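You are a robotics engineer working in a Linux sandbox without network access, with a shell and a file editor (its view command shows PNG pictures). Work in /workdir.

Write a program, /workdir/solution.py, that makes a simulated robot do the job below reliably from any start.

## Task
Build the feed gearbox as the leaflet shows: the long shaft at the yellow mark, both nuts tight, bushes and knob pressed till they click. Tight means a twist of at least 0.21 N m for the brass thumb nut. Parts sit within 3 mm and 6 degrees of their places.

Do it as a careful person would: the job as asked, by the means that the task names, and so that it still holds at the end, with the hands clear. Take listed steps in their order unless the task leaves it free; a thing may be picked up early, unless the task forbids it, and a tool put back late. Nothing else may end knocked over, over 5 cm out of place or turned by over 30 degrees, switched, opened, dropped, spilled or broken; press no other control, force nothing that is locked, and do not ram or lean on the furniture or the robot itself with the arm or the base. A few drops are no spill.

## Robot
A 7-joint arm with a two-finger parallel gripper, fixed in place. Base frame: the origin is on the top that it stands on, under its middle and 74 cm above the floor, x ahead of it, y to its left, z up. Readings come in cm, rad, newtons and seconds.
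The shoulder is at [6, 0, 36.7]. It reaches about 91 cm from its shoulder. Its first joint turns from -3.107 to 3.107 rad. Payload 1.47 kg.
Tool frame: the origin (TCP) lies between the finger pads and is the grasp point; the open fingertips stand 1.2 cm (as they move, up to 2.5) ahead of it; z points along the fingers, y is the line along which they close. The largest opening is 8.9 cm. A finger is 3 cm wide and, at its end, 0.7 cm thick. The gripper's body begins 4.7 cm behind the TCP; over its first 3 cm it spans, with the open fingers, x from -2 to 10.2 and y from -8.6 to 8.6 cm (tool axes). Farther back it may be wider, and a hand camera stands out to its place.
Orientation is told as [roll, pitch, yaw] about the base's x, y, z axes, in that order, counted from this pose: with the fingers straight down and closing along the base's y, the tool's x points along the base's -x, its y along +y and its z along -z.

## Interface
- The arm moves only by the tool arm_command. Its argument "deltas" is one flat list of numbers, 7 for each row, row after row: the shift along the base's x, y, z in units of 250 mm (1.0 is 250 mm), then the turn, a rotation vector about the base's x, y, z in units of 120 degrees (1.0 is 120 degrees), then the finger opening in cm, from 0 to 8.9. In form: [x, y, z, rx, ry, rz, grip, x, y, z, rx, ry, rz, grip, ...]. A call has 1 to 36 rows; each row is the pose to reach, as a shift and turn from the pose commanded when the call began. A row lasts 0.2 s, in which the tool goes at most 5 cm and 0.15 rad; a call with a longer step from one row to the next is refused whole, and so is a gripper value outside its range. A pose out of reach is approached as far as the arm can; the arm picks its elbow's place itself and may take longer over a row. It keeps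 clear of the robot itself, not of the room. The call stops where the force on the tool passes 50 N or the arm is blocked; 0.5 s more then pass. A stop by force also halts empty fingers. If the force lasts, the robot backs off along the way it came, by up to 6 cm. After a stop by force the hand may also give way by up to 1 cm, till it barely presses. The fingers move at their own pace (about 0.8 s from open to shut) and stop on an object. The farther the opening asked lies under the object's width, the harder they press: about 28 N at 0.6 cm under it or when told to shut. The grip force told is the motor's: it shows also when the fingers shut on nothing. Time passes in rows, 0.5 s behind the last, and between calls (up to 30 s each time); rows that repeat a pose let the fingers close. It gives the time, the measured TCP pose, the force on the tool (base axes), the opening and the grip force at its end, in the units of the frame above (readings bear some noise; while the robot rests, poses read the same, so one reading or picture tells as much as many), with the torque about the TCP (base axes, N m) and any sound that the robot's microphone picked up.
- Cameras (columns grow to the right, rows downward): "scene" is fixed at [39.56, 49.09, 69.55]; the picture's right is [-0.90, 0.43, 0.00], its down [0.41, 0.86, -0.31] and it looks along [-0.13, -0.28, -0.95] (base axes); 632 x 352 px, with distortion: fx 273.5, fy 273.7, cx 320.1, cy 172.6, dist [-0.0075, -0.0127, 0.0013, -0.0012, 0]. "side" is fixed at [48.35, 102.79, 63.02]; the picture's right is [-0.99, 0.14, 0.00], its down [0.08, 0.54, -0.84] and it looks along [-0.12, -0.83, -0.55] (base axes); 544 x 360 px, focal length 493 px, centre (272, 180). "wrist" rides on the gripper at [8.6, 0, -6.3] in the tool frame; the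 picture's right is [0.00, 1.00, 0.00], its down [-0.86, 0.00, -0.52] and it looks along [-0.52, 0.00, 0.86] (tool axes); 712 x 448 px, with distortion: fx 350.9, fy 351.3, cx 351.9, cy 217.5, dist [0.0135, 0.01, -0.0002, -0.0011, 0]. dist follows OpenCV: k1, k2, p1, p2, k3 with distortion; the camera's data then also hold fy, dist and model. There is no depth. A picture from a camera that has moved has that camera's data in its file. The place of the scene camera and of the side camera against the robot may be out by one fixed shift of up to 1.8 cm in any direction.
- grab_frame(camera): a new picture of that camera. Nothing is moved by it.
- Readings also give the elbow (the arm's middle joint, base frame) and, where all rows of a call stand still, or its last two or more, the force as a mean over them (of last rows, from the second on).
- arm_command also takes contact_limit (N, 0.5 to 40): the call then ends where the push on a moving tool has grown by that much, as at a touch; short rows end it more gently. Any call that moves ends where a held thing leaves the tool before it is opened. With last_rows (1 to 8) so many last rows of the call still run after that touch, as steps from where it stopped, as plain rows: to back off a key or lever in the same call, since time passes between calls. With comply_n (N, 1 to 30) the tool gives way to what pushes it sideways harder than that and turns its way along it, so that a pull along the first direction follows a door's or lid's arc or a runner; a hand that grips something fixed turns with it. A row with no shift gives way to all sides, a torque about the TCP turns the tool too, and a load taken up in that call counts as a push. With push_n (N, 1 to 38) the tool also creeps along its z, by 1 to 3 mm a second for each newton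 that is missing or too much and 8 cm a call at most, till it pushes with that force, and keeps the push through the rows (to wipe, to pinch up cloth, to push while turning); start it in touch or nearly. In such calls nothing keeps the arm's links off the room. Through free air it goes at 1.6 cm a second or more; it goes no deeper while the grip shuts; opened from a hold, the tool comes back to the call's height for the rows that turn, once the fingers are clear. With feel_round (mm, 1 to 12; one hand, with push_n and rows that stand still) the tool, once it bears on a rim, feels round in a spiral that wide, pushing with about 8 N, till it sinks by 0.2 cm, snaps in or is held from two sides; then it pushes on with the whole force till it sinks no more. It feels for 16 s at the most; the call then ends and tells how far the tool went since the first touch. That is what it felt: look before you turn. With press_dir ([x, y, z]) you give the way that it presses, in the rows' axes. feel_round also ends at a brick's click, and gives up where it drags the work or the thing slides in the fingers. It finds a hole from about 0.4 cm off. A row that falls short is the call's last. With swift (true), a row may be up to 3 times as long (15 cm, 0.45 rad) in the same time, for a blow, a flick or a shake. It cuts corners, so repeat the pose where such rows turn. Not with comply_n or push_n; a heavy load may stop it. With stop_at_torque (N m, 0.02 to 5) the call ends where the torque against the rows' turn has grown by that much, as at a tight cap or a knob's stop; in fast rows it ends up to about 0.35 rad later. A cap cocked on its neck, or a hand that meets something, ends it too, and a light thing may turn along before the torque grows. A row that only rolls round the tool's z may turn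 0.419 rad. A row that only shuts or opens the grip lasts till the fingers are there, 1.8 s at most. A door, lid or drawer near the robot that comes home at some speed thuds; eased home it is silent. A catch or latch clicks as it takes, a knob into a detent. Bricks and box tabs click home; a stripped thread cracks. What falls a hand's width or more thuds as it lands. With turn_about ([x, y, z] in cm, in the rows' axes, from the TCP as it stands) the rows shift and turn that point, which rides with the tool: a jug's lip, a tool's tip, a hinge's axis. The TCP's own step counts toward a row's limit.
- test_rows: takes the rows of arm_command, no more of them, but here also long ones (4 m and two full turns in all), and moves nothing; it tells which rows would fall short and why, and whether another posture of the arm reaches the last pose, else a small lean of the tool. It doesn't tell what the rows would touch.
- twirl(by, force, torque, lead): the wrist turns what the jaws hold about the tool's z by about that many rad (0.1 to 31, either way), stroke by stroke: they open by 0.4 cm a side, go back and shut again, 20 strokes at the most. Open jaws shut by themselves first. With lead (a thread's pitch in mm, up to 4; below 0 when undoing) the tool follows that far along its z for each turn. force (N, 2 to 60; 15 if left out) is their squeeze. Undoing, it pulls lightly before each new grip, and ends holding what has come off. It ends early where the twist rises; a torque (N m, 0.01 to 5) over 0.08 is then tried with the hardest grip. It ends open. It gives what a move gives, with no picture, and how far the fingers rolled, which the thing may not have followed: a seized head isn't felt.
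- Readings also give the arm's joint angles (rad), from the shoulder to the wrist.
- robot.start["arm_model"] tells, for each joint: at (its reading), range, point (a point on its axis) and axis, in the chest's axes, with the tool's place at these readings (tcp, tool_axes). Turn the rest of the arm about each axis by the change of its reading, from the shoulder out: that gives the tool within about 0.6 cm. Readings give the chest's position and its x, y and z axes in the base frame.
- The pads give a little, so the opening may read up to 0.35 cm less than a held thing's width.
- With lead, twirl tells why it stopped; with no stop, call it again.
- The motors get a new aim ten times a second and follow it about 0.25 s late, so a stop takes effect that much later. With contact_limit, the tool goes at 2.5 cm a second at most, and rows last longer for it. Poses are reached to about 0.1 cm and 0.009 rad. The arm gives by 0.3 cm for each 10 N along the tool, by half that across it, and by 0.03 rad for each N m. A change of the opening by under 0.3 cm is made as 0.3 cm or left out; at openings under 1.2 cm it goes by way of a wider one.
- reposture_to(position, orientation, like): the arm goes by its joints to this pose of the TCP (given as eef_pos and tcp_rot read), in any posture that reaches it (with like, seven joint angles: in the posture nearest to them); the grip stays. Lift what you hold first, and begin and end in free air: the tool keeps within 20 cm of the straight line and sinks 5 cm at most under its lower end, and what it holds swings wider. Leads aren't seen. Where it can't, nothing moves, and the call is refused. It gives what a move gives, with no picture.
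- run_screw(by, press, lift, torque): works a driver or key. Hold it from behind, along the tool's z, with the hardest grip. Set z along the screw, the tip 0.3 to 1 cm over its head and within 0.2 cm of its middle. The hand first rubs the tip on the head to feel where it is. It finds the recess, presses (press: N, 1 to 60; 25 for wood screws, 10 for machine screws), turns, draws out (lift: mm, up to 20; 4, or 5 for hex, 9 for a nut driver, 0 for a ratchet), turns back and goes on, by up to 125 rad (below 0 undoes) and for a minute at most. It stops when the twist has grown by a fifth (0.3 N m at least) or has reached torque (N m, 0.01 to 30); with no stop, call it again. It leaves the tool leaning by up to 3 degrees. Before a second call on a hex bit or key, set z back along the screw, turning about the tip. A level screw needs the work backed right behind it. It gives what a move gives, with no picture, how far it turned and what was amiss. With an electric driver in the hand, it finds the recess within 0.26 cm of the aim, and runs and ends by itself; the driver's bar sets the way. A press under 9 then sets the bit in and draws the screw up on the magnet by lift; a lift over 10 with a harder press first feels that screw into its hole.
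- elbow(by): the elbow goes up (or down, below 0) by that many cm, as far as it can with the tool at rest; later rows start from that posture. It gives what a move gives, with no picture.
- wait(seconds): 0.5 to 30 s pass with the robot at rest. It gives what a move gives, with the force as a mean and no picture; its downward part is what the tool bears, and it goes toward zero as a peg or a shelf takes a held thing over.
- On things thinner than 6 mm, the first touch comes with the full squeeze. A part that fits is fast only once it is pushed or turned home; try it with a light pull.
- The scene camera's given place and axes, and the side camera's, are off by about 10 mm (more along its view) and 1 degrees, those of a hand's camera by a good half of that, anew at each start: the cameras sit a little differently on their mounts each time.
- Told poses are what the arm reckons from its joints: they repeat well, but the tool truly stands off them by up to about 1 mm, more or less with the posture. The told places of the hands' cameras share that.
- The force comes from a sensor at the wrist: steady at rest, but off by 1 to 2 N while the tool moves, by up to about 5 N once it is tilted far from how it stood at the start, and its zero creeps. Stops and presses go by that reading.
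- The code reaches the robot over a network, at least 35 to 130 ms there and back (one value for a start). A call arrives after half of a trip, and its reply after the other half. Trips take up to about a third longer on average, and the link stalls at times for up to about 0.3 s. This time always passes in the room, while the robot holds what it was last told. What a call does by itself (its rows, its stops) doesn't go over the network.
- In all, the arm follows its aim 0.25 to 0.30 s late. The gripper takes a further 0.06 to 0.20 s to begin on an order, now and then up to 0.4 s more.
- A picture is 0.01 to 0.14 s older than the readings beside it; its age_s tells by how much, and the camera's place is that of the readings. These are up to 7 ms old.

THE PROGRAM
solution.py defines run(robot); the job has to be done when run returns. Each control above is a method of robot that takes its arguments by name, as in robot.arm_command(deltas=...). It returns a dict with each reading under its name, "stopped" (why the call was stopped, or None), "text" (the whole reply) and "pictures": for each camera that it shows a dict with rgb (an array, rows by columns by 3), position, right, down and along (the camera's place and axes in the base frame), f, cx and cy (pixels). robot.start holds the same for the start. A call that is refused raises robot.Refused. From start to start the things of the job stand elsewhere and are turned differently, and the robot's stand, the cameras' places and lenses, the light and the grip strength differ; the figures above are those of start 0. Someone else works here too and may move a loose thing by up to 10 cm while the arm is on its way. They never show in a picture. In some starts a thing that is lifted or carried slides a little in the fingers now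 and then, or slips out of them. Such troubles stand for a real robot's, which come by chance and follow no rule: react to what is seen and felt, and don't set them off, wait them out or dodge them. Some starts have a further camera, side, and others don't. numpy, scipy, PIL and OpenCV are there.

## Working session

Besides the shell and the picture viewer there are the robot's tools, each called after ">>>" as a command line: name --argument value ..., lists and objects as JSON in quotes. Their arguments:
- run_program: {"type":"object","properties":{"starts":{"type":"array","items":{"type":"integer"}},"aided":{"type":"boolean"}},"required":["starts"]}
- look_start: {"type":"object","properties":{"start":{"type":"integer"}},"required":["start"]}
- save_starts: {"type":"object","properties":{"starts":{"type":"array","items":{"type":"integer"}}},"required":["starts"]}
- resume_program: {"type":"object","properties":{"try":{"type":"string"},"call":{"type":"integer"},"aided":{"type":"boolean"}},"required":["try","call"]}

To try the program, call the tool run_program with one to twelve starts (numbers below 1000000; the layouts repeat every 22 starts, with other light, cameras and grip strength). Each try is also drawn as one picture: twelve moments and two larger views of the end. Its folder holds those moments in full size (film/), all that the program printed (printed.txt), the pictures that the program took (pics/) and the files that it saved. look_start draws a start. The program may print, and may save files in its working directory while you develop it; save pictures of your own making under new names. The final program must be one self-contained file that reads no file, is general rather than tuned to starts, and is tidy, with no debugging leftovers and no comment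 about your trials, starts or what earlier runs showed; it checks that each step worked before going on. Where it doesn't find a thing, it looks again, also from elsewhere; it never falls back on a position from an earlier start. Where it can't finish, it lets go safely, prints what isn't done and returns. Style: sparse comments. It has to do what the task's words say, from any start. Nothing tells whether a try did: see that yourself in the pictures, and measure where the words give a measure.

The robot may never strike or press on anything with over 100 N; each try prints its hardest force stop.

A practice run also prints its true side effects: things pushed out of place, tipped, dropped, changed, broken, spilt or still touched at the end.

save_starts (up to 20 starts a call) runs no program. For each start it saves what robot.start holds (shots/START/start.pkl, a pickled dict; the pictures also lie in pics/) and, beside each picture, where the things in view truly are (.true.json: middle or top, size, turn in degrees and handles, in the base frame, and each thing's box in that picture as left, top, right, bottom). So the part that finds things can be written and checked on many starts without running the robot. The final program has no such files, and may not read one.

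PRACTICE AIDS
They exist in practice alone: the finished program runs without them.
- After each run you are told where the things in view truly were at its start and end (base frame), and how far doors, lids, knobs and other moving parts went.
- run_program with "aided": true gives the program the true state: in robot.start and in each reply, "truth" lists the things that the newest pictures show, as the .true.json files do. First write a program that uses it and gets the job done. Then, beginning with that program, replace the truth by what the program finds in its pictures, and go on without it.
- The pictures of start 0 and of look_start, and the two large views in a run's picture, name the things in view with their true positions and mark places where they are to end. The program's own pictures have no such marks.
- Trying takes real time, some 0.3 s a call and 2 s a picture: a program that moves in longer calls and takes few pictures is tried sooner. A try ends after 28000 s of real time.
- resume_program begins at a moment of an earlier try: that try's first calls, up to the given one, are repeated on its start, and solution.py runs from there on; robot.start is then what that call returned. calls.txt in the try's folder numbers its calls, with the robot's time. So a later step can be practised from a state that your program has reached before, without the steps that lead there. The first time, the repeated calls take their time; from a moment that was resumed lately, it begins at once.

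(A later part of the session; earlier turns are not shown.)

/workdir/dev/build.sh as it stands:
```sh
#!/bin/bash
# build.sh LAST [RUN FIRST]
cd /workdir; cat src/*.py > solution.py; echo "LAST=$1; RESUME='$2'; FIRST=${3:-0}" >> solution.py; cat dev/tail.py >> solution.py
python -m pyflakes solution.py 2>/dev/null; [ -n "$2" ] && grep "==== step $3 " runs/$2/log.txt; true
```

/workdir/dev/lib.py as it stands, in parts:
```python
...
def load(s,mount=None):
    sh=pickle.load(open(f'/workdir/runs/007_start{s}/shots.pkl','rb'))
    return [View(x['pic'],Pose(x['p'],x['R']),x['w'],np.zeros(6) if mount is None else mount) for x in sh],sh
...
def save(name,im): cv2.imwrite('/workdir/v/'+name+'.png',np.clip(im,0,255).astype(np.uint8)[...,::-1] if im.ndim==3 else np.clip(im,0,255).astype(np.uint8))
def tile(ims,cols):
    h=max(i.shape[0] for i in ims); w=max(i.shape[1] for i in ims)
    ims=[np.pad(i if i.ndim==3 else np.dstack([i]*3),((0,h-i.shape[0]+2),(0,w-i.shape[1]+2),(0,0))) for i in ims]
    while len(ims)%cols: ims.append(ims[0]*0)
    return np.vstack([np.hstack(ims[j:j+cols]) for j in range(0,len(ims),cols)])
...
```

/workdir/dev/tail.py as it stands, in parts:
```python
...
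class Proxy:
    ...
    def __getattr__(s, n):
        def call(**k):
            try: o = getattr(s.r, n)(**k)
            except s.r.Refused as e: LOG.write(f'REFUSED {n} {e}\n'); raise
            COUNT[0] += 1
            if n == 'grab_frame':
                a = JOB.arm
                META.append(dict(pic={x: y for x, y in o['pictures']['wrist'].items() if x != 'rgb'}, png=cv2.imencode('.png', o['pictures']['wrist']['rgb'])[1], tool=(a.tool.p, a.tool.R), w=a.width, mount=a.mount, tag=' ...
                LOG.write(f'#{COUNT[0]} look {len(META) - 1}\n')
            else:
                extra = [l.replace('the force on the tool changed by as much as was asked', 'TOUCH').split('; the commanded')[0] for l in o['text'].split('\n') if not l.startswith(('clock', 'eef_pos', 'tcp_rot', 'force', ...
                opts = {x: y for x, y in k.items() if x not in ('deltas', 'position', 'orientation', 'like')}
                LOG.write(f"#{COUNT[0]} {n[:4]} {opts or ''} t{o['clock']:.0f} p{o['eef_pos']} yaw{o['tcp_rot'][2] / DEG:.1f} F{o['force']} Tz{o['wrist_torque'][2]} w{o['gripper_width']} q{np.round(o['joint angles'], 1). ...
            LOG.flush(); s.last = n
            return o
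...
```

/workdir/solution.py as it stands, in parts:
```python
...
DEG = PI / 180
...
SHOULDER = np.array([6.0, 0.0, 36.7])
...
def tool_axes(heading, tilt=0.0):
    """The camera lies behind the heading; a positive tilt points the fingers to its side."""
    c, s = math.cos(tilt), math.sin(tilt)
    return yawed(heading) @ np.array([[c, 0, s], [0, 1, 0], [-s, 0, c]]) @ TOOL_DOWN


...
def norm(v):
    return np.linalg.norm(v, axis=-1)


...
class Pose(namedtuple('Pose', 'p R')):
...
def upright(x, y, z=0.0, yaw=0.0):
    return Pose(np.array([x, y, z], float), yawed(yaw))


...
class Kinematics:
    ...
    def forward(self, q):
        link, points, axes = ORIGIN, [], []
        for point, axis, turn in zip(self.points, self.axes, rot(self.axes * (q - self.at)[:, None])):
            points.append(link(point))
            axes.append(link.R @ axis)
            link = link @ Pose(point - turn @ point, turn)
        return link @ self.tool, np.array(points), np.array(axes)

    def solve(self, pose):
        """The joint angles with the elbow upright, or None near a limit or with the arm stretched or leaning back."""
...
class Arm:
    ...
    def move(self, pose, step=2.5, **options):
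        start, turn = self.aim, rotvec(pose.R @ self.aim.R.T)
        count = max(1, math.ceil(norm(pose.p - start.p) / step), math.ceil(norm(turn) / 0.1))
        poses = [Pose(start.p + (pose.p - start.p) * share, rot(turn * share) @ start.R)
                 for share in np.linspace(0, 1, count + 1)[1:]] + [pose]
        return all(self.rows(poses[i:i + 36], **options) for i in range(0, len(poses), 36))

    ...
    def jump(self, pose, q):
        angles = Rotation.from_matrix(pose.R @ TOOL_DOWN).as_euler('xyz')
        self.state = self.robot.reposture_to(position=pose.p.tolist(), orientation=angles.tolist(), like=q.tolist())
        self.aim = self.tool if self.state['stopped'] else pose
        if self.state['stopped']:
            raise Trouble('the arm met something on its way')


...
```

```bash
cd /workdir; grep -v ' look ' runs/011_start0/log.txt | grep -v '^#[0-9]* arm_  ' | cut -c1-200
```

```text
==== step 9 spacer after call 305
#306 repo  t526 p[50.95, 16.4, 14.93] yaw-160.1 F[0.4, 0.0, -0.2] Tz0.01 w6.04 q[0.3, 0.3, 0.0, 2.6, 0.1, -0.2, -0.1] 
   refit spacer [0.005, 0.0, 0.0] 0.00 0.85
   grasp spacer [54.35, 17.65, 2.9] -160.00 0.00 3.10
#309 repo  t534 p[54.32, 17.58, 15.4] yaw-160.0 F[-0.1, -0.6, 0.1] Tz-0.02 w6.04 q[0.3, 0.4, 0.0, 2.1, -0.0, 0.7, 0.0] 
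   refit spacer [-0.01, -0.005, 0.0] 0.00 0.79
#312 arm_ {'contact_limit': 6} t541 p[54.35, 17.64, 5.33] yaw-160.0 F[0.2, -0.4, 0.3] Tz0.0 w3.04 q 
   refit spacer [-0.03, -0.025, 0.0] 0.00 0.74
#315 arm_ {'contact_limit': 4} t544 p[54.31, 17.61, 2.87] yaw-160.0 F[0.3, -0.1, 0.4] Tz-0.01 w3.04 q 
#320 repo  t552 p[42.75, 25.14, 15.37] yaw-144.9 F[0.0, -0.3, 0.0] Tz-0.01 w2.01 q[0.6, 0.2, -0.0, 2.3, 0.0, 0.6, -0.0] 
#323 arm_ {'contact_limit': 8} t554 p[42.74, 25.13, 13.5] yaw-144.9 F[0.0, -0.2, 0.2] Tz0.0 w2.01 q 
   sink 10.64 10.60 [4.02, -0.03] [0.0, -0.2, 0.2]
#325 arm_ {'contact_limit': 5} t561 p[42.78, 25.11, 7.79] yaw-144.9 F[-0.3, -0.3, 0.8] Tz-0.01 w2.01 q stopped in row 31: TOUCH
   sink 4.64 4.89 [4.04, -0.07] [-0.3, -0.3, 0.8]
==== step 10 small gear after call 329
#330 repo  t568 p[45.44, 33.54, 15.07] yaw-139.6 F[0.3, 0.1, 0.1] Tz0.0 w2.69 q[0.7, 0.3, -0.0, 2.5, -0.1, -0.2, 0.0] 
   refit small gear [0.04, -0.045, 0.0] 0.23 0.50
   hex [0.501, 0.488] 15.94
   grasp small gear [48.25, 35.81, 2.89] -119.06 0.00 4.45
#333 repo  t572 p[48.3, 35.85, 15.37] yaw-118.9 F[0.1, -0.4, 0.5] Tz-0.01 w2.69 q[0.7, 0.5, -0.0, 1.9, 0.0, 0.7, -0.4] 
   refit small gear [-0.045, 0.01, 0.0] 0.23 0.50
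#336 arm_ {'contact_limit': 6} t578 p[48.21, 35.78, 5.29] yaw-118.9 F[-0.2, 0.0, 0.4] Tz-0.01 w4.4 q 
   refit small gear [0.025, 0.01, 0.0] -0.47 0.56
#339 arm_ {'contact_limit': 4} t581 p[48.2, 35.85, 2.84] yaw-119.4 F[0.0, -0.2, -0.1] Tz-0.01 w4.4 q 
#344 repo  t588 p[39.83, 22.29, 15.45] yaw-137.8 F[0.1, -0.2, -0.3] Tz0.0 w3.37 q[0.6, 0.1, -0.1, 2.5, 0.0, 0.6, -0.2] 
   turn 0.00
#348 arm_ {'contact_limit': 8} t592 p[39.89, 22.32, 11.42] yaw-137.7 F[-0.2, -0.3, -0.3] Tz0.0 w3.37 q 
   sink 8.54 8.53 [0.005, 0.004] [-0.2, -0.3, -0.3]
#350 arm_ {'contact_limit': 5} t596 p[39.87, 22.28, 9.11] yaw-137.7 F[0.2, -0.3, -0.1] Tz-0.01 w3.37 q 
   sink 6.24 6.22 [-0.038, -0.01] [0.2, -0.3, -0.1]
#352 arm_ {'contact_limit': 5} t599 p[39.88, 22.28, 7.77] yaw-137.7 F[0.3, -0.1, 0.7] Tz0.0 w3.37 q stopped in row 9: TOUCH
   sink 4.64 4.88 [-0.031, -0.017] [0.3, -0.1, 0.7]
==== step 11 large gear after call 356
#357 repo  t605 p[26.03, 9.09, 19.26] yaw-155.3 F[0.2, 0.0, 0.5] Tz0.0 w4.08 q[0.4, -0.6, 0.0, 3.0, 0.0, 0.9, -0.0] 
   refit large gear [0.07, 0.035, 0.0] -0.56 0.60
   hex [0.596, 0.589, 0.585, 0.594, 0.592, 0.587, 0.589, 0.595, 0.589, 0.587] 7.88
   grasp large gear [18.27, 5.52, 2.83] 160.88 16.00 6.45
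#360 repo  t617 p[21.66, 4.34, 15.28] yaw160.7 F[0.1, -0.5, -0.1] Tz-0.01 w4.08 q[0.1, -0.6, -0.0, 3.1, 0.2, 0.9, 0.3] 
   refit large gear [-0.06, -0.07, 0.0] 1.13 0.67
#363 arm_ {'contact_limit': 6} t622 p[21.82, 4.18, 15.26] yaw160.8 F[-0.4, -0.9, 0.3] Tz-0.03 w6.48 q the forearm leant on something, up to 89 N | hardest press of base, trunk or arm so far: 89 N | st
   refit large gear [-0.01, -0.02, 0.0] -0.14 0.67
#366 arm_ {'contact_limit': 4} t626 p[18.19, 5.36, 2.84] yaw161.9 F[0.4, -0.4, 0.2] Tz-0.01 w6.48 q hardest press of base, trunk or arm so far: 89 N
#371 repo  t634 p[37.1, 19.55, 15.35] yaw-142.4 F[0.1, 0.0, -1.3] Tz0.0 w5.41 q[0.6, 0.2, 0.0, 2.4, -0.0, 0.9, -0.1] hardest press of base, trunk or arm so far: 89 N
   turn -4.80
#375 arm_ {'contact_limit': 8} t638 p[37.11, 19.5, 11.39] yaw-146.8 F[0.1, -0.5, -1.4] Tz-0.02 w5.41 q hardest press of base, trunk or arm so far: 89 N
   sink 8.54 8.56 [-4.05, -0.01] [0.1, -0.5, -1.4]
#377 arm_ {'contact_limit': 5} t642 p[37.12, 19.55, 9.07] yaw-146.8 F[0.1, -0.3, -1.4] Tz-0.01 w5.41 q hardest press of base, trunk or arm so far: 89 N
   sink 6.24 6.24 [-4.01, 0.02] [0.1, -0.3, -1.4]
#379 arm_ {'contact_limit': 5} t645 p[37.14, 19.55, 7.73] yaw-142.2 F[0.1, -0.2, 0.8] Tz-0.01 w5.41 q hardest press of base, trunk or arm so far: 89 N | stopped in row 9: TOUCH
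   sink 4.64 4.90 [-4.0, -0.0] [0.1, -0.2, 0.8]
==== step 12 washer after call 383
#384 repo  t653 p[31.08, 0.28, 15.74] yaw-112.2 F[0.7, -0.6, -0.3] Tz0.06 w6.04 q[-0.3, -0.4, -0.0, 3.0, 0.9, 0.6, -2.2] hardest press of base, trunk or arm so far: 89 N
   refit washer [0.01, -0.005, 0.0] 0.00 0.65
   grasp washer [32.44, 3.59, 4.29] -170.00 0.00 3.50
#387 repo  t672 p[32.4, 3.61, 14.87] yaw-170.1 F[0.4, -0.1, 0.3] Tz-0.01 w6.04 q[0.1, -0.3, 0.0, 3.0, 0.0, 0.5, -0.0] hardest press of base, trunk or arm so far: 89 N
   refit washer [0.015, -0.01, 0.0] 0.00 0.67
#390 arm_ {'contact_limit': 6} t678 p[32.41, 3.58, 6.06] yaw-170.1 F[0.5, -0.1, 0.2] Tz0.0 w3.43 q hardest press of base, trunk or arm so far: 89 N
   refit washer [0.01, -0.04, 0.0] 0.00 0.67
#393 arm_ {'contact_limit': 4} t680 p[32.42, 3.55, 4.27] yaw-170.1 F[0.2, -0.3, 0.2] Tz0.0 w3.43 q hardest press of base, trunk or arm so far: 89 N
#398 repo  t688 p[42.74, 25.04, 14.87] yaw-140.0 F[0.1, -0.3, -0.1] Tz0.0 w2.4 q[0.6, 0.2, 0.0, 2.3, -0.0, 0.6, -0.1] hardest press of base, trunk or arm so far: 89 N
#401 arm_ {'contact_limit': 8} t691 p[42.67, 25.15, 13.04] yaw-140.0 F[0.0, -0.3, 0.2] Tz0.0 w2.4 q hardest press of base, trunk or arm so far: 89 N
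   sink 10.64 10.65 [3.99, 0.03] [0.0, -0.3, 0.2]
#403 arm_ {'contact_limit': 5} t696 p[42.69, 25.16, 9.22] yaw-140.0 F[0.2, -0.8, 0.1] Tz0.0 w2.4 q hardest press of base, trunk or arm so far: 89 N
   sink 6.84 6.83 [4.01, 0.02] [0.2, -0.8, 0.1]
==== step 13 washer after call 407
#408 repo  t704 p[28.46, -3.91, 15.71] yaw-91.0 F[0.4, -0.7, -0.4] Tz0.03 w3.08 q[-0.5, -0.3, -0.1, 2.9, 0.6, 0.9, -2.5] hardest press of base, trunk or arm so far: 89 N
   refit washer [0.02, -0.04, 0.0] 0.00 0.67
   grasp washer [28.56, -0.34, 4.29] 180.00 0.00 3.50
#411 repo  t739 p[28.57, -0.32, 14.89] yaw179.8 F[0.1, -0.4, 0.1] Tz0.0 w3.08 q[-0.0, -0.5, 0.0, 3.1, 0.0, 0.5, -0.0] hardest press of base, trunk or arm so far: 89 N
   refit washer [0.015, 0.05, 0.0] 0.00 0.67
#414 arm_ {'contact_limit': 6} t744 p[28.49, -0.32, 6.01] yaw179.8 F[0.4, -0.3, 0.2] Tz0.0 w3.49 q hardest press of base, trunk or arm so far: 89 N
   refit washer [-0.035, -0.035, 0.0] 0.00 0.68
#417 arm_ {'contact_limit': 4} t747 p[28.56, -0.32, 4.28] yaw179.8 F[0.5, -0.4, 0.4] Tz-0.01 w3.49 q hardest press of base, trunk or arm so far: 89 N
#422 repo  t755 p[48.35, 13.92, 14.81] yaw-164.9 F[0.0, -0.3, 0.3] Tz0.0 w2.4 q[0.3, 0.2, 0.0, 2.3, -0.0, 0.6, 0.1] hardest press of base, trunk or arm so far: 89 N
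#425 arm_ {'contact_limit': 8} t761 p[48.34, 13.81, 3.39] yaw-165.0 F[0.1, -0.4, -0.1] Tz0.0 w2.4 q hardest press of base, trunk or arm so far: 89 N
   sink 1.00 1.00 [-0.02, -12.0] [0.1, -0.4, -0.1]
#426 arm_ {'contact_limit': 3} t764 p[48.35, 13.82, 2.53] yaw-165.0 F[0.2, -0.1, 0.8] Tz0.0 w2.4 q hardest press of base, trunk or arm so far: 89 N | stopped in row 8: TOUCH
   sink -0.30 0.14 [-0.01, -12.0] [0.2, -0.1, 0.8]
#430 repo  t770 p[44.95, 12.7, 13.84] yaw-161.7 F[0.4, -0.3, 0.1] Tz0.02 w3.08 q[0.3, 0.2, -0.0, 2.8, -0.0, -0.4, 0.0] hardest press of base, trunk or arm so far: 89 N
   refit washer [0.0, 0.045, 0.0] 0.00 0.82
   grasp washer [48.36, 13.88, 2.74] -160.00 0.00 3.50
#433 repo  t786 p[48.32, 13.85, 15.23] yaw-160.2 F[0.3, -0.5, 0.2] Tz0.0 w3.08 q[0.3, 0.2, 0.0, 2.3, -0.0, 0.6, -0.0] hardest press of base, trunk or arm so far: 89 N
   refit washer [0.03, -0.005, 0.0] 0.00 0.81
#436 arm_ {'contact_limit': 6} t793 p[48.38, 13.9, 4.48] yaw-160.1 F[0.4, -0.4, 0.6] Tz0.01 w3.49 q hardest press of base, trunk or arm so far: 89 N
   refit washer [0.005, -0.02, 0.0] 0.00 0.76
#439 arm_ {'contact_limit': 4} t796 p[48.39, 13.89, 2.72] yaw-160.2 F[0.5, -0.3, 0.2] Tz0.0 w3.49 q hardest press of base, trunk or arm so far: 89 N
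#444 repo  t802 p[39.81, 22.34, 15.24] yaw-145.1 F[0.4, -0.6, 0.0] Tz0.0 w2.36 q[0.6, 0.1, 0.0, 2.5, -0.0, 0.5, -0.0] hardest press of base, trunk or arm so far: 89 N
#447 arm_ {'contact_limit': 8} t806 p[39.88, 22.28, 11.3] yaw-145.2 F[0.3, -0.3, 0.4] Tz0.0 w2.36 q hardest press of base, trunk or arm so far: 89 N
   sink 8.54 8.56 [-0.014, -0.03] [0.3, -0.3, 0.4]
#449 arm_ {'contact_limit': 5} t809 p[39.89, 22.29, 9.56] yaw-145.2 F[0.2, -0.5, 0.0] Tz0.0 w2.36 q hardest press of base, trunk or arm so far: 89 N
   sink 6.84 6.82 [0.0, -0.03] [0.2, -0.5, 0.0]
==== step 14 washer after call 453
#454 repo  t816 p[23.88, -7.69, 15.74] yaw-102.5 F[0.8, -0.8, -0.2] Tz0.07 w3.13 q[-0.8, -0.4, -0.0, 3.0, 0.5, 0.9, -2.6] hardest press of base, trunk or arm so far: 89 N
   refit washer [-0.025, -0.01, 0.0] 0.00 0.63
   grasp washer [24.72, -4.22, 4.3] 170.00 8.00 3.50
#457 repo  t841 p[24.72, -4.23, 14.9] yaw170.2 F[0.5, -0.4, 0.4] Tz0.0 w3.13 q[-0.2, -0.5, 0.0, 3.1, -0.0, 0.7, -0.0] hardest press of base, trunk or arm so far: 89 N
   refit washer [0.02, 0.01, 0.0] 0.00 0.69
#460 arm_ {'contact_limit': 6} t847 p[24.71, -4.19, 6.05] yaw170.2 F[0.4, -0.3, 0.3] Tz0.0 w3.52 q hardest press of base, trunk or arm so far: 89 N
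   refit washer [0.02, -0.045, 0.0] 0.00 0.71
#463 arm_ {'contact_limit': 4} t850 p[24.8, -4.23, 4.32] yaw170.2 F[0.5, -0.2, 0.2] Tz-0.01 w3.52 q hardest press of base, trunk or arm so far: 89 N
#468 repo  t858 p[48.39, 13.78, 14.88] yaw-160.2 F[0.5, -0.2, 0.0] Tz-0.01 w2.4 q[0.3, 0.3, 0.0, 2.2, -0.0, 0.8, -0.0] hardest press of base, trunk or arm so far: 89 N
#471 arm_ {'contact_limit': 8} t865 p[48.48, 13.85, 3.38] yaw-160.2 F[0.4, -0.2, 0.1] Tz-0.01 w2.4 q hardest press of base, trunk or arm so far: 89 N
   sink 1.00 0.98 [0.02, -12.03] [0.4, -0.2, 0.1]
#472 arm_ {'contact_limit': 3} t867 p[48.44, 13.85, 2.72] yaw-160.2 F[0.3, -0.3, 0.7] Tz-0.01 w2.4 q hardest press of base, trunk or arm so far: 89 N | stopped in row 7: TOUCH
   sink -0.30 0.32 [-0.01, -12.0] [0.3, -0.3, 0.7]
#476 repo  t874 p[44.9, 12.71, 13.82] yaw-161.9 F[0.7, -0.1, 0.2] Tz0.01 w3.08 q[0.3, 0.2, -0.0, 2.8, -0.0, -0.4, 0.0] hardest press of base, trunk or arm so far: 89 N
   refit washer [-0.03, 0.05, 0.0] 0.00 0.83
   grasp washer [48.33, 13.88, 2.74] -160.00 0.00 3.50
#479 repo  t891 p[48.37, 13.92, 15.26] yaw-160.1 F[0.2, -0.2, -0.2] Tz-0.01 w3.08 q[0.3, 0.2, 0.0, 2.3, -0.0, 0.6, -0.0] hardest press of base, trunk or arm so far: 89 N
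   refit washer [0.02, -0.035, 0.0] 0.00 0.81
#482 arm_ {'contact_limit': 6} t897 p[48.36, 13.84, 4.49] yaw-160.1 F[0.7, -0.3, 0.3] Tz0.0 w3.49 q hardest press of base, trunk or arm so far: 89 N
   refit washer [0.02, -0.005, 0.0] 0.00 0.76
#485 arm_ {'contact_limit': 4} t900 p[48.37, 13.85, 2.72] yaw-160.1 F[0.6, -0.2, 0.5] Tz0.0 w3.49 q hardest press of base, trunk or arm so far: 89 N
Traceback (most recent call last):
  File "solution.py", line 1158, in run
    snapshot(i); JOB.do(STEPS[i])
                 ~~~~~~^^^^^^^^^^
  File "solution.py", line 1078, in do
    self.pick(part, step)
    ~~~~~~~~~^^^^^^^^^^^^
  File "solution.py", line 1010, in pick
    raise Trouble('missed')
<run_path>.Trouble: missed
```

View /workdir/runs/011_start0/film.png

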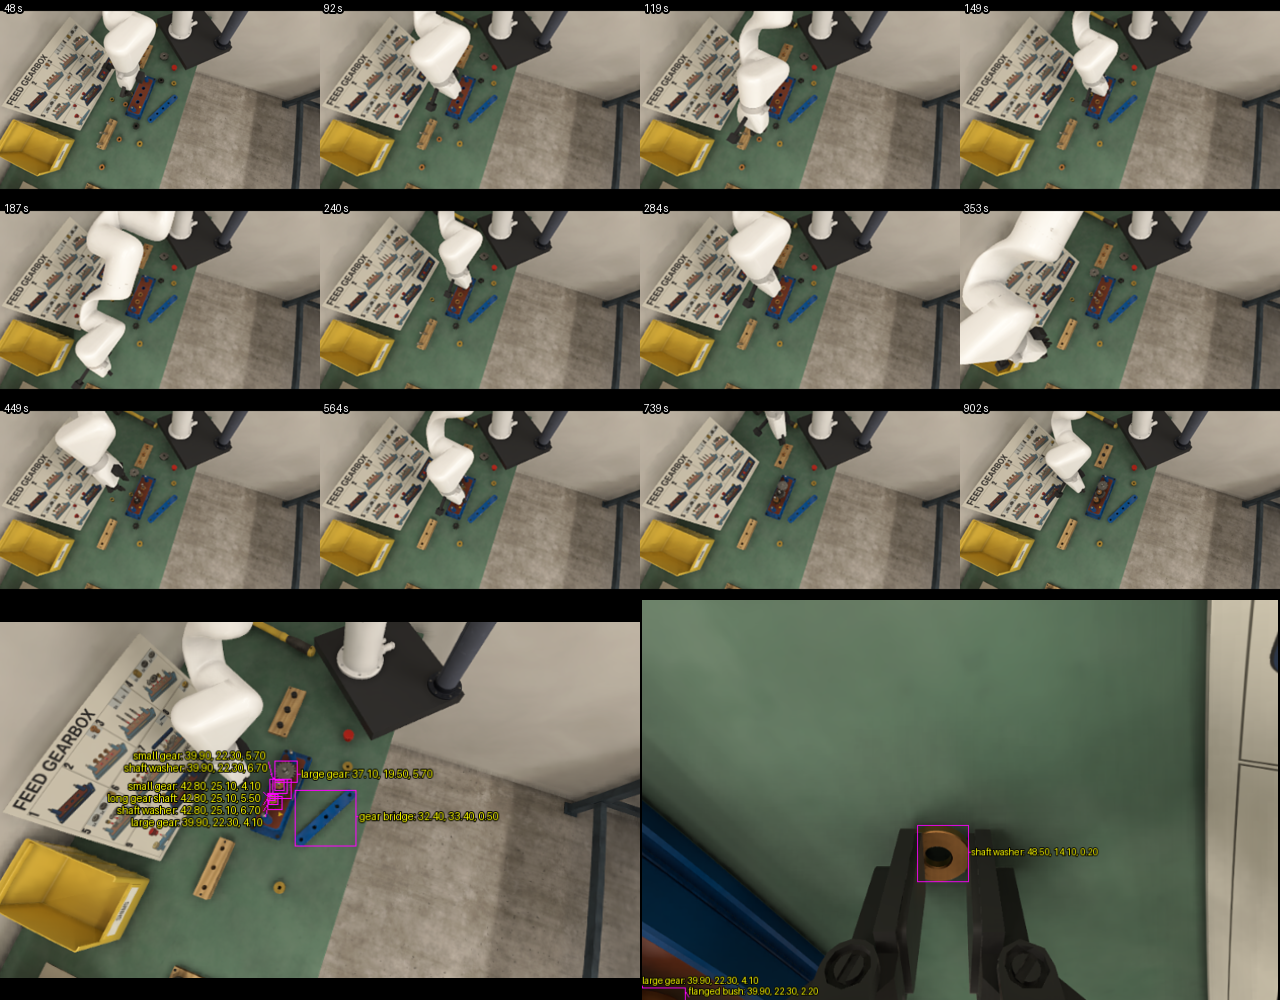

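```bash
cd /workdir; grep -E '^#(35[7-9]|36[0-9]|37[01]) ' runs/011_start0/log.txt | cut -c1-420; ls runs/011_start0 runs/011_start0/film; python - <<'E'
import pickle,numpy as np
s=pickle.load(open('/workdir/shots/0/start.pkl','rb'))
print(s['arm_model']); print(s['text'][:3000] if 'text' in s else s.keys())
E
```

```text
#357 repo  t605 p[26.03, 9.09, 19.26] yaw-155.3 F[0.2, 0.0, 0.5] Tz0.0 w4.08 q[0.4, -0.6, 0.0, 3.0, 0.0, 0.9, -0.0] 
#358 arm_  t606 p[26.06, 9.12, 19.27] yaw-155.2 F[0.4, -0.2, 0.2] Tz-0.01 w4.08 q[0.4, -0.6, 0.0, 3.0, 0.0, 0.9, -0.0] 
#359 look 14
#360 repo  t617 p[21.66, 4.34, 15.28] yaw160.7 F[0.1, -0.5, -0.1] Tz-0.01 w4.08 q[0.1, -0.6, -0.0, 3.1, 0.2, 0.9, 0.3] 
#361 arm_  t619 p[21.66, 4.34, 15.31] yaw160.9 F[0.2, -0.5, 0.2] Tz-0.01 w6.48 q[0.1, -0.6, 0.0, 3.1, 0.2, 0.9, 0.3] 
#362 look 15
#363 arm_ {'contact_limit': 6} t622 p[21.82, 4.18, 15.26] yaw160.8 F[-0.4, -0.9, 0.3] Tz-0.03 w6.48 q the forearm leant on something, up to 89 N | hardest press of base, trunk or arm so far: 89 N | stopped in row 1: the arm was blocked (forearm on something outside)
#364 look 16
#365 arm_  t624 p[18.83, 5.16, 5.2] yaw161.8 F[0.0, -0.1, -0.1] Tz-0.01 w6.48 q the forearm leant on something, up to 41 N | hardest press of base, trunk or arm so far: 89 N
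#366 arm_ {'contact_limit': 4} t626 p[18.19, 5.36, 2.84] yaw161.9 F[0.4, -0.4, 0.2] Tz-0.01 w6.48 q hardest press of base, trunk or arm so far: 89 N
#367 arm_  t628 p[18.18, 5.36, 2.84] yaw161.9 F[-0.1, -0.6, 2.6] Tz0.02 w5.41 q hardest press of base, trunk or arm so far: 89 N
#368 look 17
#369 arm_  t630 p[18.82, 5.22, 5.22] yaw162.0 F[0.0, -0.1, -1.6] Tz-0.01 w5.41 q hardest press of base, trunk or arm so far: 89 N
#370 arm_  t631 p[21.55, 4.26, 15.4] yaw162.1 F[0.0, -0.3, -1.9] Tz-0.02 w5.41 q the forearm leant on something, up to 20 N | hardest press of base, trunk or arm so far: 89 N
#371 repo  t634 p[37.1, 19.55, 15.35] yaw-142.4 F[0.1, 0.0, -1.3] Tz0.0 w5.41 q[0.6, 0.2, 0.0, 2.4, -0.0, 0.9, -0.1] hardest press of base, trunk or arm so far: 89 N
runs/011_start0:
calls.txt
film
film.png
log.txt
meta.pkl
pics
printed.txt
solution.py
state10.pkl
state11.pkl
state12.pkl
state13.pkl
state14.pkl
state9.pkl

runs/011_start0/film:
00_48s.png
01_92s.png
02_119s.png
03_149s.png
04_187s.png
05_240s.png
06_284s.png
07_353s.png
08_449s.png
09_564s.png
10_739s.png
11_902s.png
{'at': [1.33099, -0.3372, 0.11013, 2.49774, 0.04381, 0.97948, -1.73154], 'range': [[-3.05433, 3.05433], [-2.02458, 2.05949], [-3.05433, 3.05433], [-0.05236, 3.15905], [-3.05433, 3.05433], [-1.65806, 3.10669], [-3.05433, 3.05433]], 'point': [[6.0, 0.0, 0.0], [6.0, 0.0, 0.0], [3.7, -9.42, 27.65], [4.31, -4.49, 29.38], [9.2, 27.89, 16.72], [9.2, 27.89, 16.72], [10.41, 35.39, 7.02]], 'axis': [[0.0, 0.0, 1.0], [-0.9714, 0.2375, 0.0], [-0.0786, -0.3213, 0.9437], [-0.9901, 0.1354, -0.0363], [0.1325, 0.8196, -0.5574], [-0.9872, 0.1596, 0.0], [0.0, 0.0, -1.0]], 'slides': [False, False, False, False, False, False, False], 'tcp': [10.41, 35.39, -7.96], 'tool_axes': [[-1.0, -0.0004, 0.0], [-0.0004, 1.0, 0.0], [0.0, 0.0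, -1.0]]}
clock: 0.0
eef_pos: [10.39, 35.41, 28.74]
tcp_rot: [0.0, 0.001, 0.0]
force: [0.0, 0.0, 0.0]
wrist_torque: [0.0, 0.0, 0.0]
gripper_width: 8.87
grip_force: 0.0
joint angles: [1.332, -0.337, 0.11, 2.498, 0.044, 0.979, -1.731]
elbow: [4.3, -4.5, 66.08]
chest position: [0.0, -0.0, 36.69]
chest axes: [[1.0, 0.0002, 0.0], [-0.0002, 1.0, 0.0], [0.0, 0.0, 1.0]]
```

View /workdir/start0/pics/000_side.png

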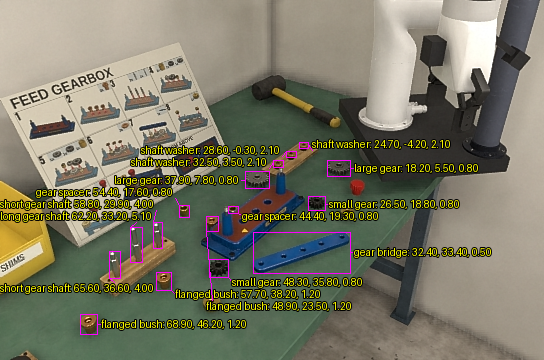

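```bash
cd /workdir; python - <<'E'
s=open('dev/tail.py').read()
s=s.replace("q{np.round(o['joint angles'], 1).tolist() if n == 'reposture_to' or s.last == 'reposture_to' else ''}","q{' '.join(f'{x:.1f}' for x in o['joint angles']) if n == 'reposture_to' or abs(o['joint angles'][2]) > 0.15 else ''}")
s=s.replace("'joints allow', ","'joints allow', 'hardest press', ")
open('dev/tail.py','w').write(s)
E
dev/build.sh 12 011_start0 11
cat > dev/p1.py <<'E'
exec(open('/workdir/dev/lib.py').read())
ims=[]
for s in (0,1,2,4,6,7,8,13,14):
    st=pickle.load(open(f'shots/{s}/start.pkl','rb')); p=st['pictures']['scene']; ims.append(p['rgb']); print(s,np.round(p['position'],1),list(st['pictures']))
save('a',tile(ims,3))
E
python dev/p1.py
```

```text
==== step 11 large gear after call 356
0 [39.6 49.1 69.6] ['scene', 'wrist', 'side']
1 [22.7 62.5 54.6] ['scene', 'wrist', 'side']
2 [39.2 62.9 54.3] ['scene', 'wrist', 'side']
4 [39.  48.4 70. ] ['scene', 'wrist', 'side']
6 [40.9 63.7 69.8] ['scene', 'wrist', 'side']
7 [21.1 63.3 70. ] ['scene', 'wrist', 'side']
8 [20.8 48.1 70.3] ['scene', 'wrist', 'side']
13 [38.9 63.2 54.1] ['scene', 'wrist', 'side']
14 [41.5 63.2 54.3] ['scene', 'wrist', 'side']
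```

View /workdir/v/a.png

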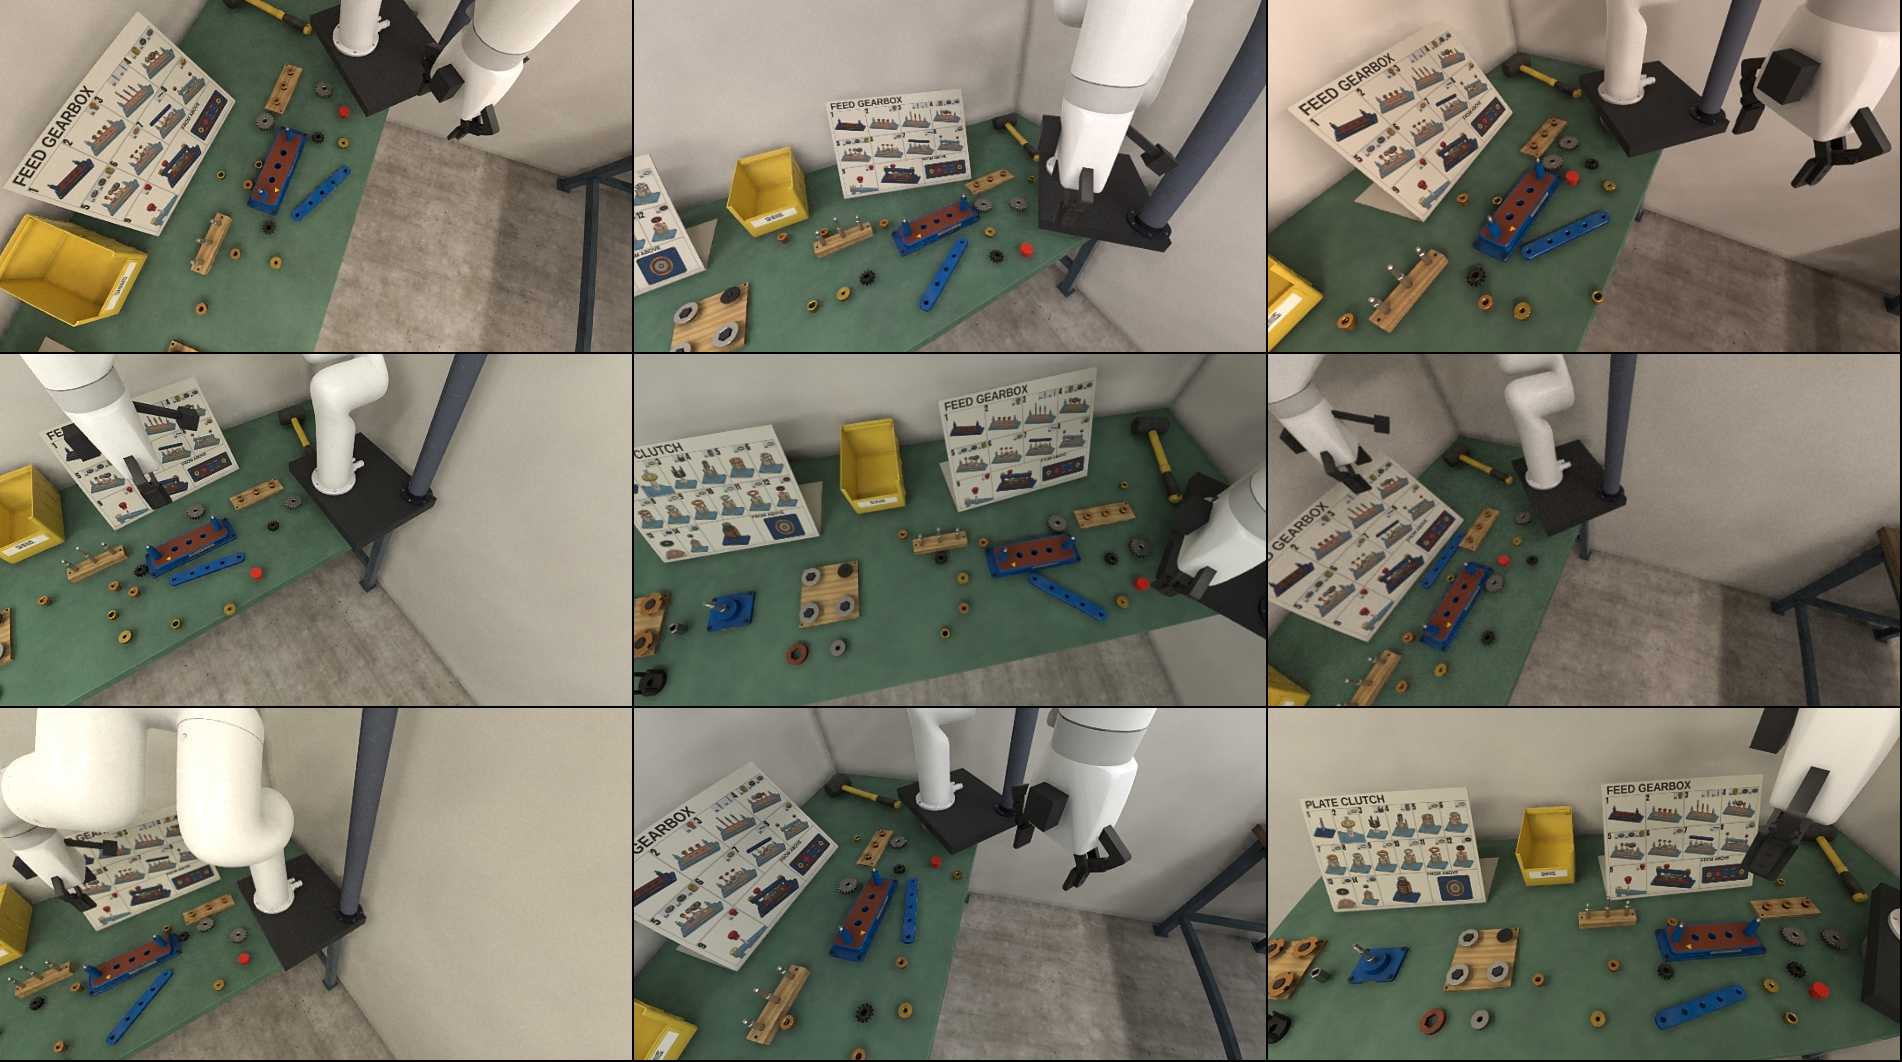

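>>> resume_program --try "011_start0" --call 356

```text
start 0: the program ran to its end; ended at 654 s after 27 calls; force stops 0; side effects: pressed on wallx+ with the arm or base; picture: runs/012_start0/film.png
truly, at the start (base frame, cm): long gear shaft middle [62.2, 33.2, 5.1], turned -135.0 degrees; shaft washer middle [32.5, 3.5, 2.1], turned -135.0 degrees; short gear shaft middle [65.6, 36.6, 4.0], turned -135.0 degrees; shaft washer middle [28.6, -0.3, 2.1], turned -135.0 degrees; short gear shaft middle [58.8, 29.9, 4.0], turned -135.0 degrees; shaft washer middle [24.7, -4.2, 2.1], turned -135.0 degrees; small gear middle [26.5, 18.8, 0.8], turned -117.0 degrees; large gear middle [18.2, 5.5, 0.8], turned -172.0 degrees; small gear middle [48.3, 35.8, 0.8], turned 136.0 degrees; large gear middle [37.9, 7.8, 0.8], turned -36.0 degrees; gear spacer middle [44.4, 19.3, 0.8], turned -43.0 degrees; gear spacer middle [54.4, 17.6, 0.8], turned 134.0 degrees; gear bridge middle [32.4, 33.4, 0.5], turned -162.0 degrees; flanged bush middle [68.9, 46.2, 1.2], turned 105.0 degrees; flanged bush middle [57.7, 38.2, 1.2], turned -163.0 degrees; flanged bush middle [48.9, 23.5, 1.2], turned 72.0 degrees
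truly, at the end (base frame, cm): long gear shaft middle [42.8, 25.1, 5.5], turned -120.0 degrees; shaft washer middle [32.5, 3.5, 2.1], turned -135.0 degrees; short gear shaft middle [37.1, 19.5, 4.5], turned -119.0 degrees; shaft washer middle [28.6, -0.3, 2.1], turned -135.0 degrees; short gear shaft middle [39.9, 22.3, 4.5], turned -126.0 degrees; shaft washer middle [24.7, -4.2, 2.1], turned -135.0 degrees; small gear middle [42.8, 25.1, 4.1], turned 120.0 degrees; large gear middle [37.0, 19.5, 5.7], turned -116.0 degrees; small gear middle [39.9, 22.3, 5.7], turned 117.0 degrees; large gear middle [39.9, 22.3, 4.1], turned -8.0 degrees; gear spacer middle [37.1, 19.5, 4.1], turned 31.0 degrees; gear spacer middle [42.9, 25.2, 5.7], turned 149.0 degrees; gear bridge middle [32.4, 33.4, 0.5], turned -162.0 degrees; flanged bush middle [42.8, 25.1, 2.2], turned 153.0 degrees; brass thumb nut middle [49.9, 44.3, 0.8], turned 60.0 degrees; brass thumb nut middle [21.1, 23.4, 0.8], turned 97.0 degrees
cpu 13
```

```bash
cd /workdir; head -24 runs/012_start0/log.txt | cut -c1-320
```

```text
==== step 11 large gear after call 356
#357 repo  t605 p[26.02, 9.14, 19.3] yaw-155.6 F[0.1, -0.4, 0.5] Tz-0.02 w4.08 q0.4 -0.6 0.0 3.0 0.0 0.9 0.0 
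#358 arm_  t606 p[26.03, 9.14, 19.3] yaw-155.6 F[0.2, -0.4, 0.3] Tz-0.02 w4.08 q 
#359 look 0
   refit large gear [0.055, 0.035, 0.0] -0.42 0.58
   hex [0.579, 0.572, 0.569, 0.576, 0.575, 0.568, 0.571, 0.578, 0.569, 0.568] 8.02
   grasp large gear [18.26, 5.52, 2.83] 161.02 16.00 6.45
#360 repo  t619 p[21.64, 4.3, 15.33] yaw160.9 F[0.1, -0.1, 0.4] Tz0.0 w4.08 q0.1 -0.6 -0.0 3.1 0.2 0.9 0.3 
#361 arm_  t621 p[21.64, 4.3, 15.32] yaw160.9 F[0.2, 0.0, 0.4] Tz0.0 w6.48 q 
#362 look 1
   refit large gear [-0.045, -0.065, 0.0] 0.98 0.67
#363 arm_ {'contact_limit': 6} t624 p[22.18, 3.45, 15.25] yaw159.9 F[0.7, -0.2, 0.1] Tz0.0 w6.48 q0.9 -0.9 -1.1 3.0 -0.7 1.1 1.0 the forearm leant on something, up to 176 N | stopped in row 1: the arm was blocked (forearm on something outside)
#364 look 2
   refit large gear [0.015, -0.015, 0.0] -0.28 0.68
#365 arm_  t626 p[18.87, 5.22, 5.24] yaw161.8 F[0.2, -0.2, 0.4] Tz0.0 w6.48 q1.9 -0.3 -2.1 3.1 -1.0 0.3 1.1 the forearm leant on something, up to 33 N
#366 arm_ {'contact_limit': 4} t628 p[18.25, 5.44, 2.83] yaw161.8 F[0.4, -0.1, 0.2] Tz0.0 w6.48 q2.2 -0.5 -2.5 3.0 -1.4 0.3 1.4 
#367 arm_  t630 p[18.25, 5.42, 2.84] yaw161.8 F[0.5, 0.0, 0.0] Tz0.01 w5.41 q2.2 -0.5 -2.5 3.0 -1.4 0.3 1.4 
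#368 look 3
#369 arm_  t632 p[18.87, 5.18, 5.31] yaw161.8 F[0.1, -0.3, -1.8] Tz-0.01 w5.41 q1.9 -0.3 -2.1 3.1 -0.9 0.3 1.0 
#370 arm_  t635 p[21.28, 4.03, 15.19] yaw162.0 F[0.3, 0.2, -1.4] Tz0.01 w5.41 q0.8 -0.8 -0.9 3.1 -0.6 1.0 0.9 the forearm leant on something, up to 66 N | stopped in row 6: the arm was blocked (forearm on something outside)
#371 repo  t638 p[37.13, 19.55, 15.35] yaw-142.4 F[-0.1, -0.1, -1.5] Tz0.0 w5.41 q0.6 0.2 0.0 2.4 -0.0 0.9 -0.1 
#372 arm_  t639 p[37.13, 19.55, 15.35] yaw-142.4 F[-0.2, -0.1, -1.4] Tz0.01 w5.41 q 
#373 look 4
#374 arm_  t641 p[37.09, 19.57, 15.3] yaw-146.7 F[0.1, 0.0, -1.4] Tz-0.01 w5.41 q 
```

```bash
cd /workdir; cat > dev/p2.py <<'E'
exec(open('/workdir/dev/lib.py').read())
st=pickle.load(open('shots/0/start.pkl','rb')); K=Kinematics(st); K.limits[3,1]=3.6
for name,a,b,h,t in (('gear',(21.64,4.3,15.33),(18.26,5.52,2.83),161,-16),('w1',(32.4,3.6,14.87),(32.4,3.6,4.3),-170,0),('w2',(28.57,-.3,14.9),(28.57,-.3,4.3),180,0),('w3',(24.72,-4.2,14.9),(24.72,-4.2,4.3),170,-8)):
    print(name)
    for s in np.linspace(0,1,5):
        q=K.solve(Pose(np.array(a)*(1-s)+np.array(b)*s,tool_axes(h*DEG,t*DEG)))
        if q is None: print(None); continue
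        J=K.forward(q)[1]; print(q.round(2), round(float(norm(J[5,:2]-SHOULDER[:2])),1), J[5,2].round(1))
E
python dev/p2.py
cat src/*.py > solution.py; cat >> solution.py <<'E'
def run(robot):
    arm=Arm(robot); K=arm.kinematics; K.limits[3,1]=3.6; out=open('log.txt','w')
    def go(r,z,t,az=20,dh=0):
        return Pose(upright(6,0,z,az*DEG)(r,0,0),tool_axes((az+180+dh)*DEG,t*DEG))
    p=go(40,30,0); arm.jump(p,K.solve(p))
    for z,t,r0,dh in ((16,0,32,0),(7,0,28,0),(16,-24,24,0),(7,-24,20,0),(7,-32,18,0),(7,-24,22,-40),(16,-24,26,-40)):
        p=go(40,25,0); arm.jump(p,K.solve(p))
        p=go(r0,z,t,dh=dh); arm.jump(p,K.solve(p)); out.write(f'--- {z} {t} {dh}\n')
        for r in np.arange(r0,8,-0.5):
            p=go(r,z,t,dh=dh); q=K.solve(p)
            ok=arm.move(p); j=np.array(arm.state['joint angles'])
            if q is None or q[3]>2.85 or abs(j[2])>.05: out.write(f"{r} {None if q is None else q.round(2)[[1,3,4]]} {None if q is None else norm(K.forward(q)[1][5,:2]-SHOULDER[:2]).round(1)} -> {j.round(2)} {ok}\n")
            if abs(j[2])>.3 or not ok: break
E
```

```text
gear
[ 0.13 -0.58 -0.    3.09  0.16  0.89  0.34] 14.9 41.0
[ 0.17 -0.44 -0.    3.13  0.21  0.7   0.33] 14.1 37.9
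[ 0.23 -0.24 -0.    3.15  0.32  0.49  0.26] 13.4 34.8
[ 0.39  0.01 -0.    3.12  0.7   0.29  0.02] 13.6 31.8
[ 0.57  0.28  0.    2.99  1.38  0.22 -0.49] 16.3 28.4
w1
[ 0.14 -0.31 -0.    2.96 -0.    0.49 -0.04] 19.0 39.5
[ 0.14 -0.17 -0.    2.97 -0.    0.35 -0.04] 19.0 36.9
[ 0.14 -0.03 -0.    2.96 -0.    0.21 -0.04] 19.0 34.3
[ 0.14  0.12 -0.    2.95 -0.    0.08 -0.04] 19.0 31.6
[ 0.14  0.27 -0.    2.92 -0.   -0.05 -0.04] 19.0 29.0
w2
[-0.01 -0.49 -0.    3.1  -0.    0.54 -0.01] 15.0 39.6
[-0.01 -0.33 -0.    3.11 -0.    0.37 -0.01] 15.0 36.9
[-0.01 -0.15  0.    3.1  -0.    0.19 -0.01] 15.0 34.3
[-0.01  0.05 -0.    3.08 -0.    0.02 -0.01] 15.0 31.6
[-0.01  0.24  0.    3.04  0.   -0.14 -0.01] 15.0 29.0
w3
[-0.22 -0.53  0.    3.09 -0.01  0.73 -0.03] 15.1 40.4
[-0.22 -0.38 -0.    3.1  -0.01  0.56 -0.03] 15.1 37.7
[-0.22 -0.2   0.    3.1  -0.02  0.38 -0.03] 15.1 35.1
[-0.22 -0.01 -0.    3.08 -0.03  0.21 -0.02] 15.1 32.4
[-0.29  0.18 -0.01  3.04 -0.29  0.06  0.15] 15.3 29.8
```

>>> resume_program --try "011_start0" --call 453

```text
start 0: the program ran to its end; ended at 1014 s after 186 calls; force stops 0; side effects: none; picture: runs/013_start0/film.png
truly, at the start (base frame, cm): long gear shaft middle [62.2, 33.2, 5.1], turned -135.0 degrees; shaft washer middle [32.5, 3.5, 2.1], turned -135.0 degrees; short gear shaft middle [65.6, 36.6, 4.0], turned -135.0 degrees; shaft washer middle [28.6, -0.3, 2.1], turned -135.0 degrees; short gear shaft middle [58.8, 29.9, 4.0], turned -135.0 degrees; shaft washer middle [24.7, -4.2, 2.1], turned -135.0 degrees; small gear middle [26.5, 18.8, 0.8], turned -117.0 degrees; large gear middle [18.2, 5.5, 0.8], turned -172.0 degrees; small gear middle [48.3, 35.8, 0.8], turned 136.0 degrees; large gear middle [37.9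, 7.8, 0.8], turned -36.0 degrees; gear spacer middle [44.4, 19.3, 0.8], turned -43.0 degrees; gear spacer middle [54.4, 17.6, 0.8], turned 134.0 degrees; gear bridge middle [32.4, 33.4, 0.5], turned -162.0 degrees; flanged bush middle [68.9, 46.2, 1.2], turned 105.0 degrees; flanged bush middle [57.7, 38.2, 1.2], turned -163.0 degrees; flanged bush middle [48.9, 23.5, 1.2], turned 72.0 degrees
truly, at the end (base frame, cm): long gear shaft middle [42.8, 25.1, 5.5], turned -120.0 degrees; shaft washer middle [42.8, 25.1, 6.7], turned -104.0 degrees; short gear shaft middle [37.1, 19.5, 4.5], turned -118.0 degrees; shaft washer middle [39.9, 22.3, 6.7], turned -105.0 degrees; short gear shaft middle [39.9, 22.3, 4.5], turned -127.0 degrees; shaft washer middle [24.7, -4.2, 2.1], turned -135.0 degrees; small gear middle [42.8, 25.1, 4.1], turned 120.0 degrees; large gear middle [37.1, 19.5, 5.7], turned -115.0 degrees; small gear middle [39.9, 22.3, 5.7], turned 117.0 degrees; large gear middle [39.9, 22.3, 4.1], turned -8.0 degrees; gear spacer middle [37.1, 19.5, 4.1], turned 32.0 degrees; gear spacer middle [42.8, 25.2, 5.7], turned 149.0 degrees; gear bridge middle [32.4, 33.4, 0.5], turned -162.0 degrees; flanged bush middle [42.8, 25.1, 2.2], turned 153.0 degrees; brass thumb nut middle [49.9, 44.3, 0.8], turned 60.0 degrees; brass thumb nut middle [21.1, 23.4, 0.8], turned 97.0 degrees
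```

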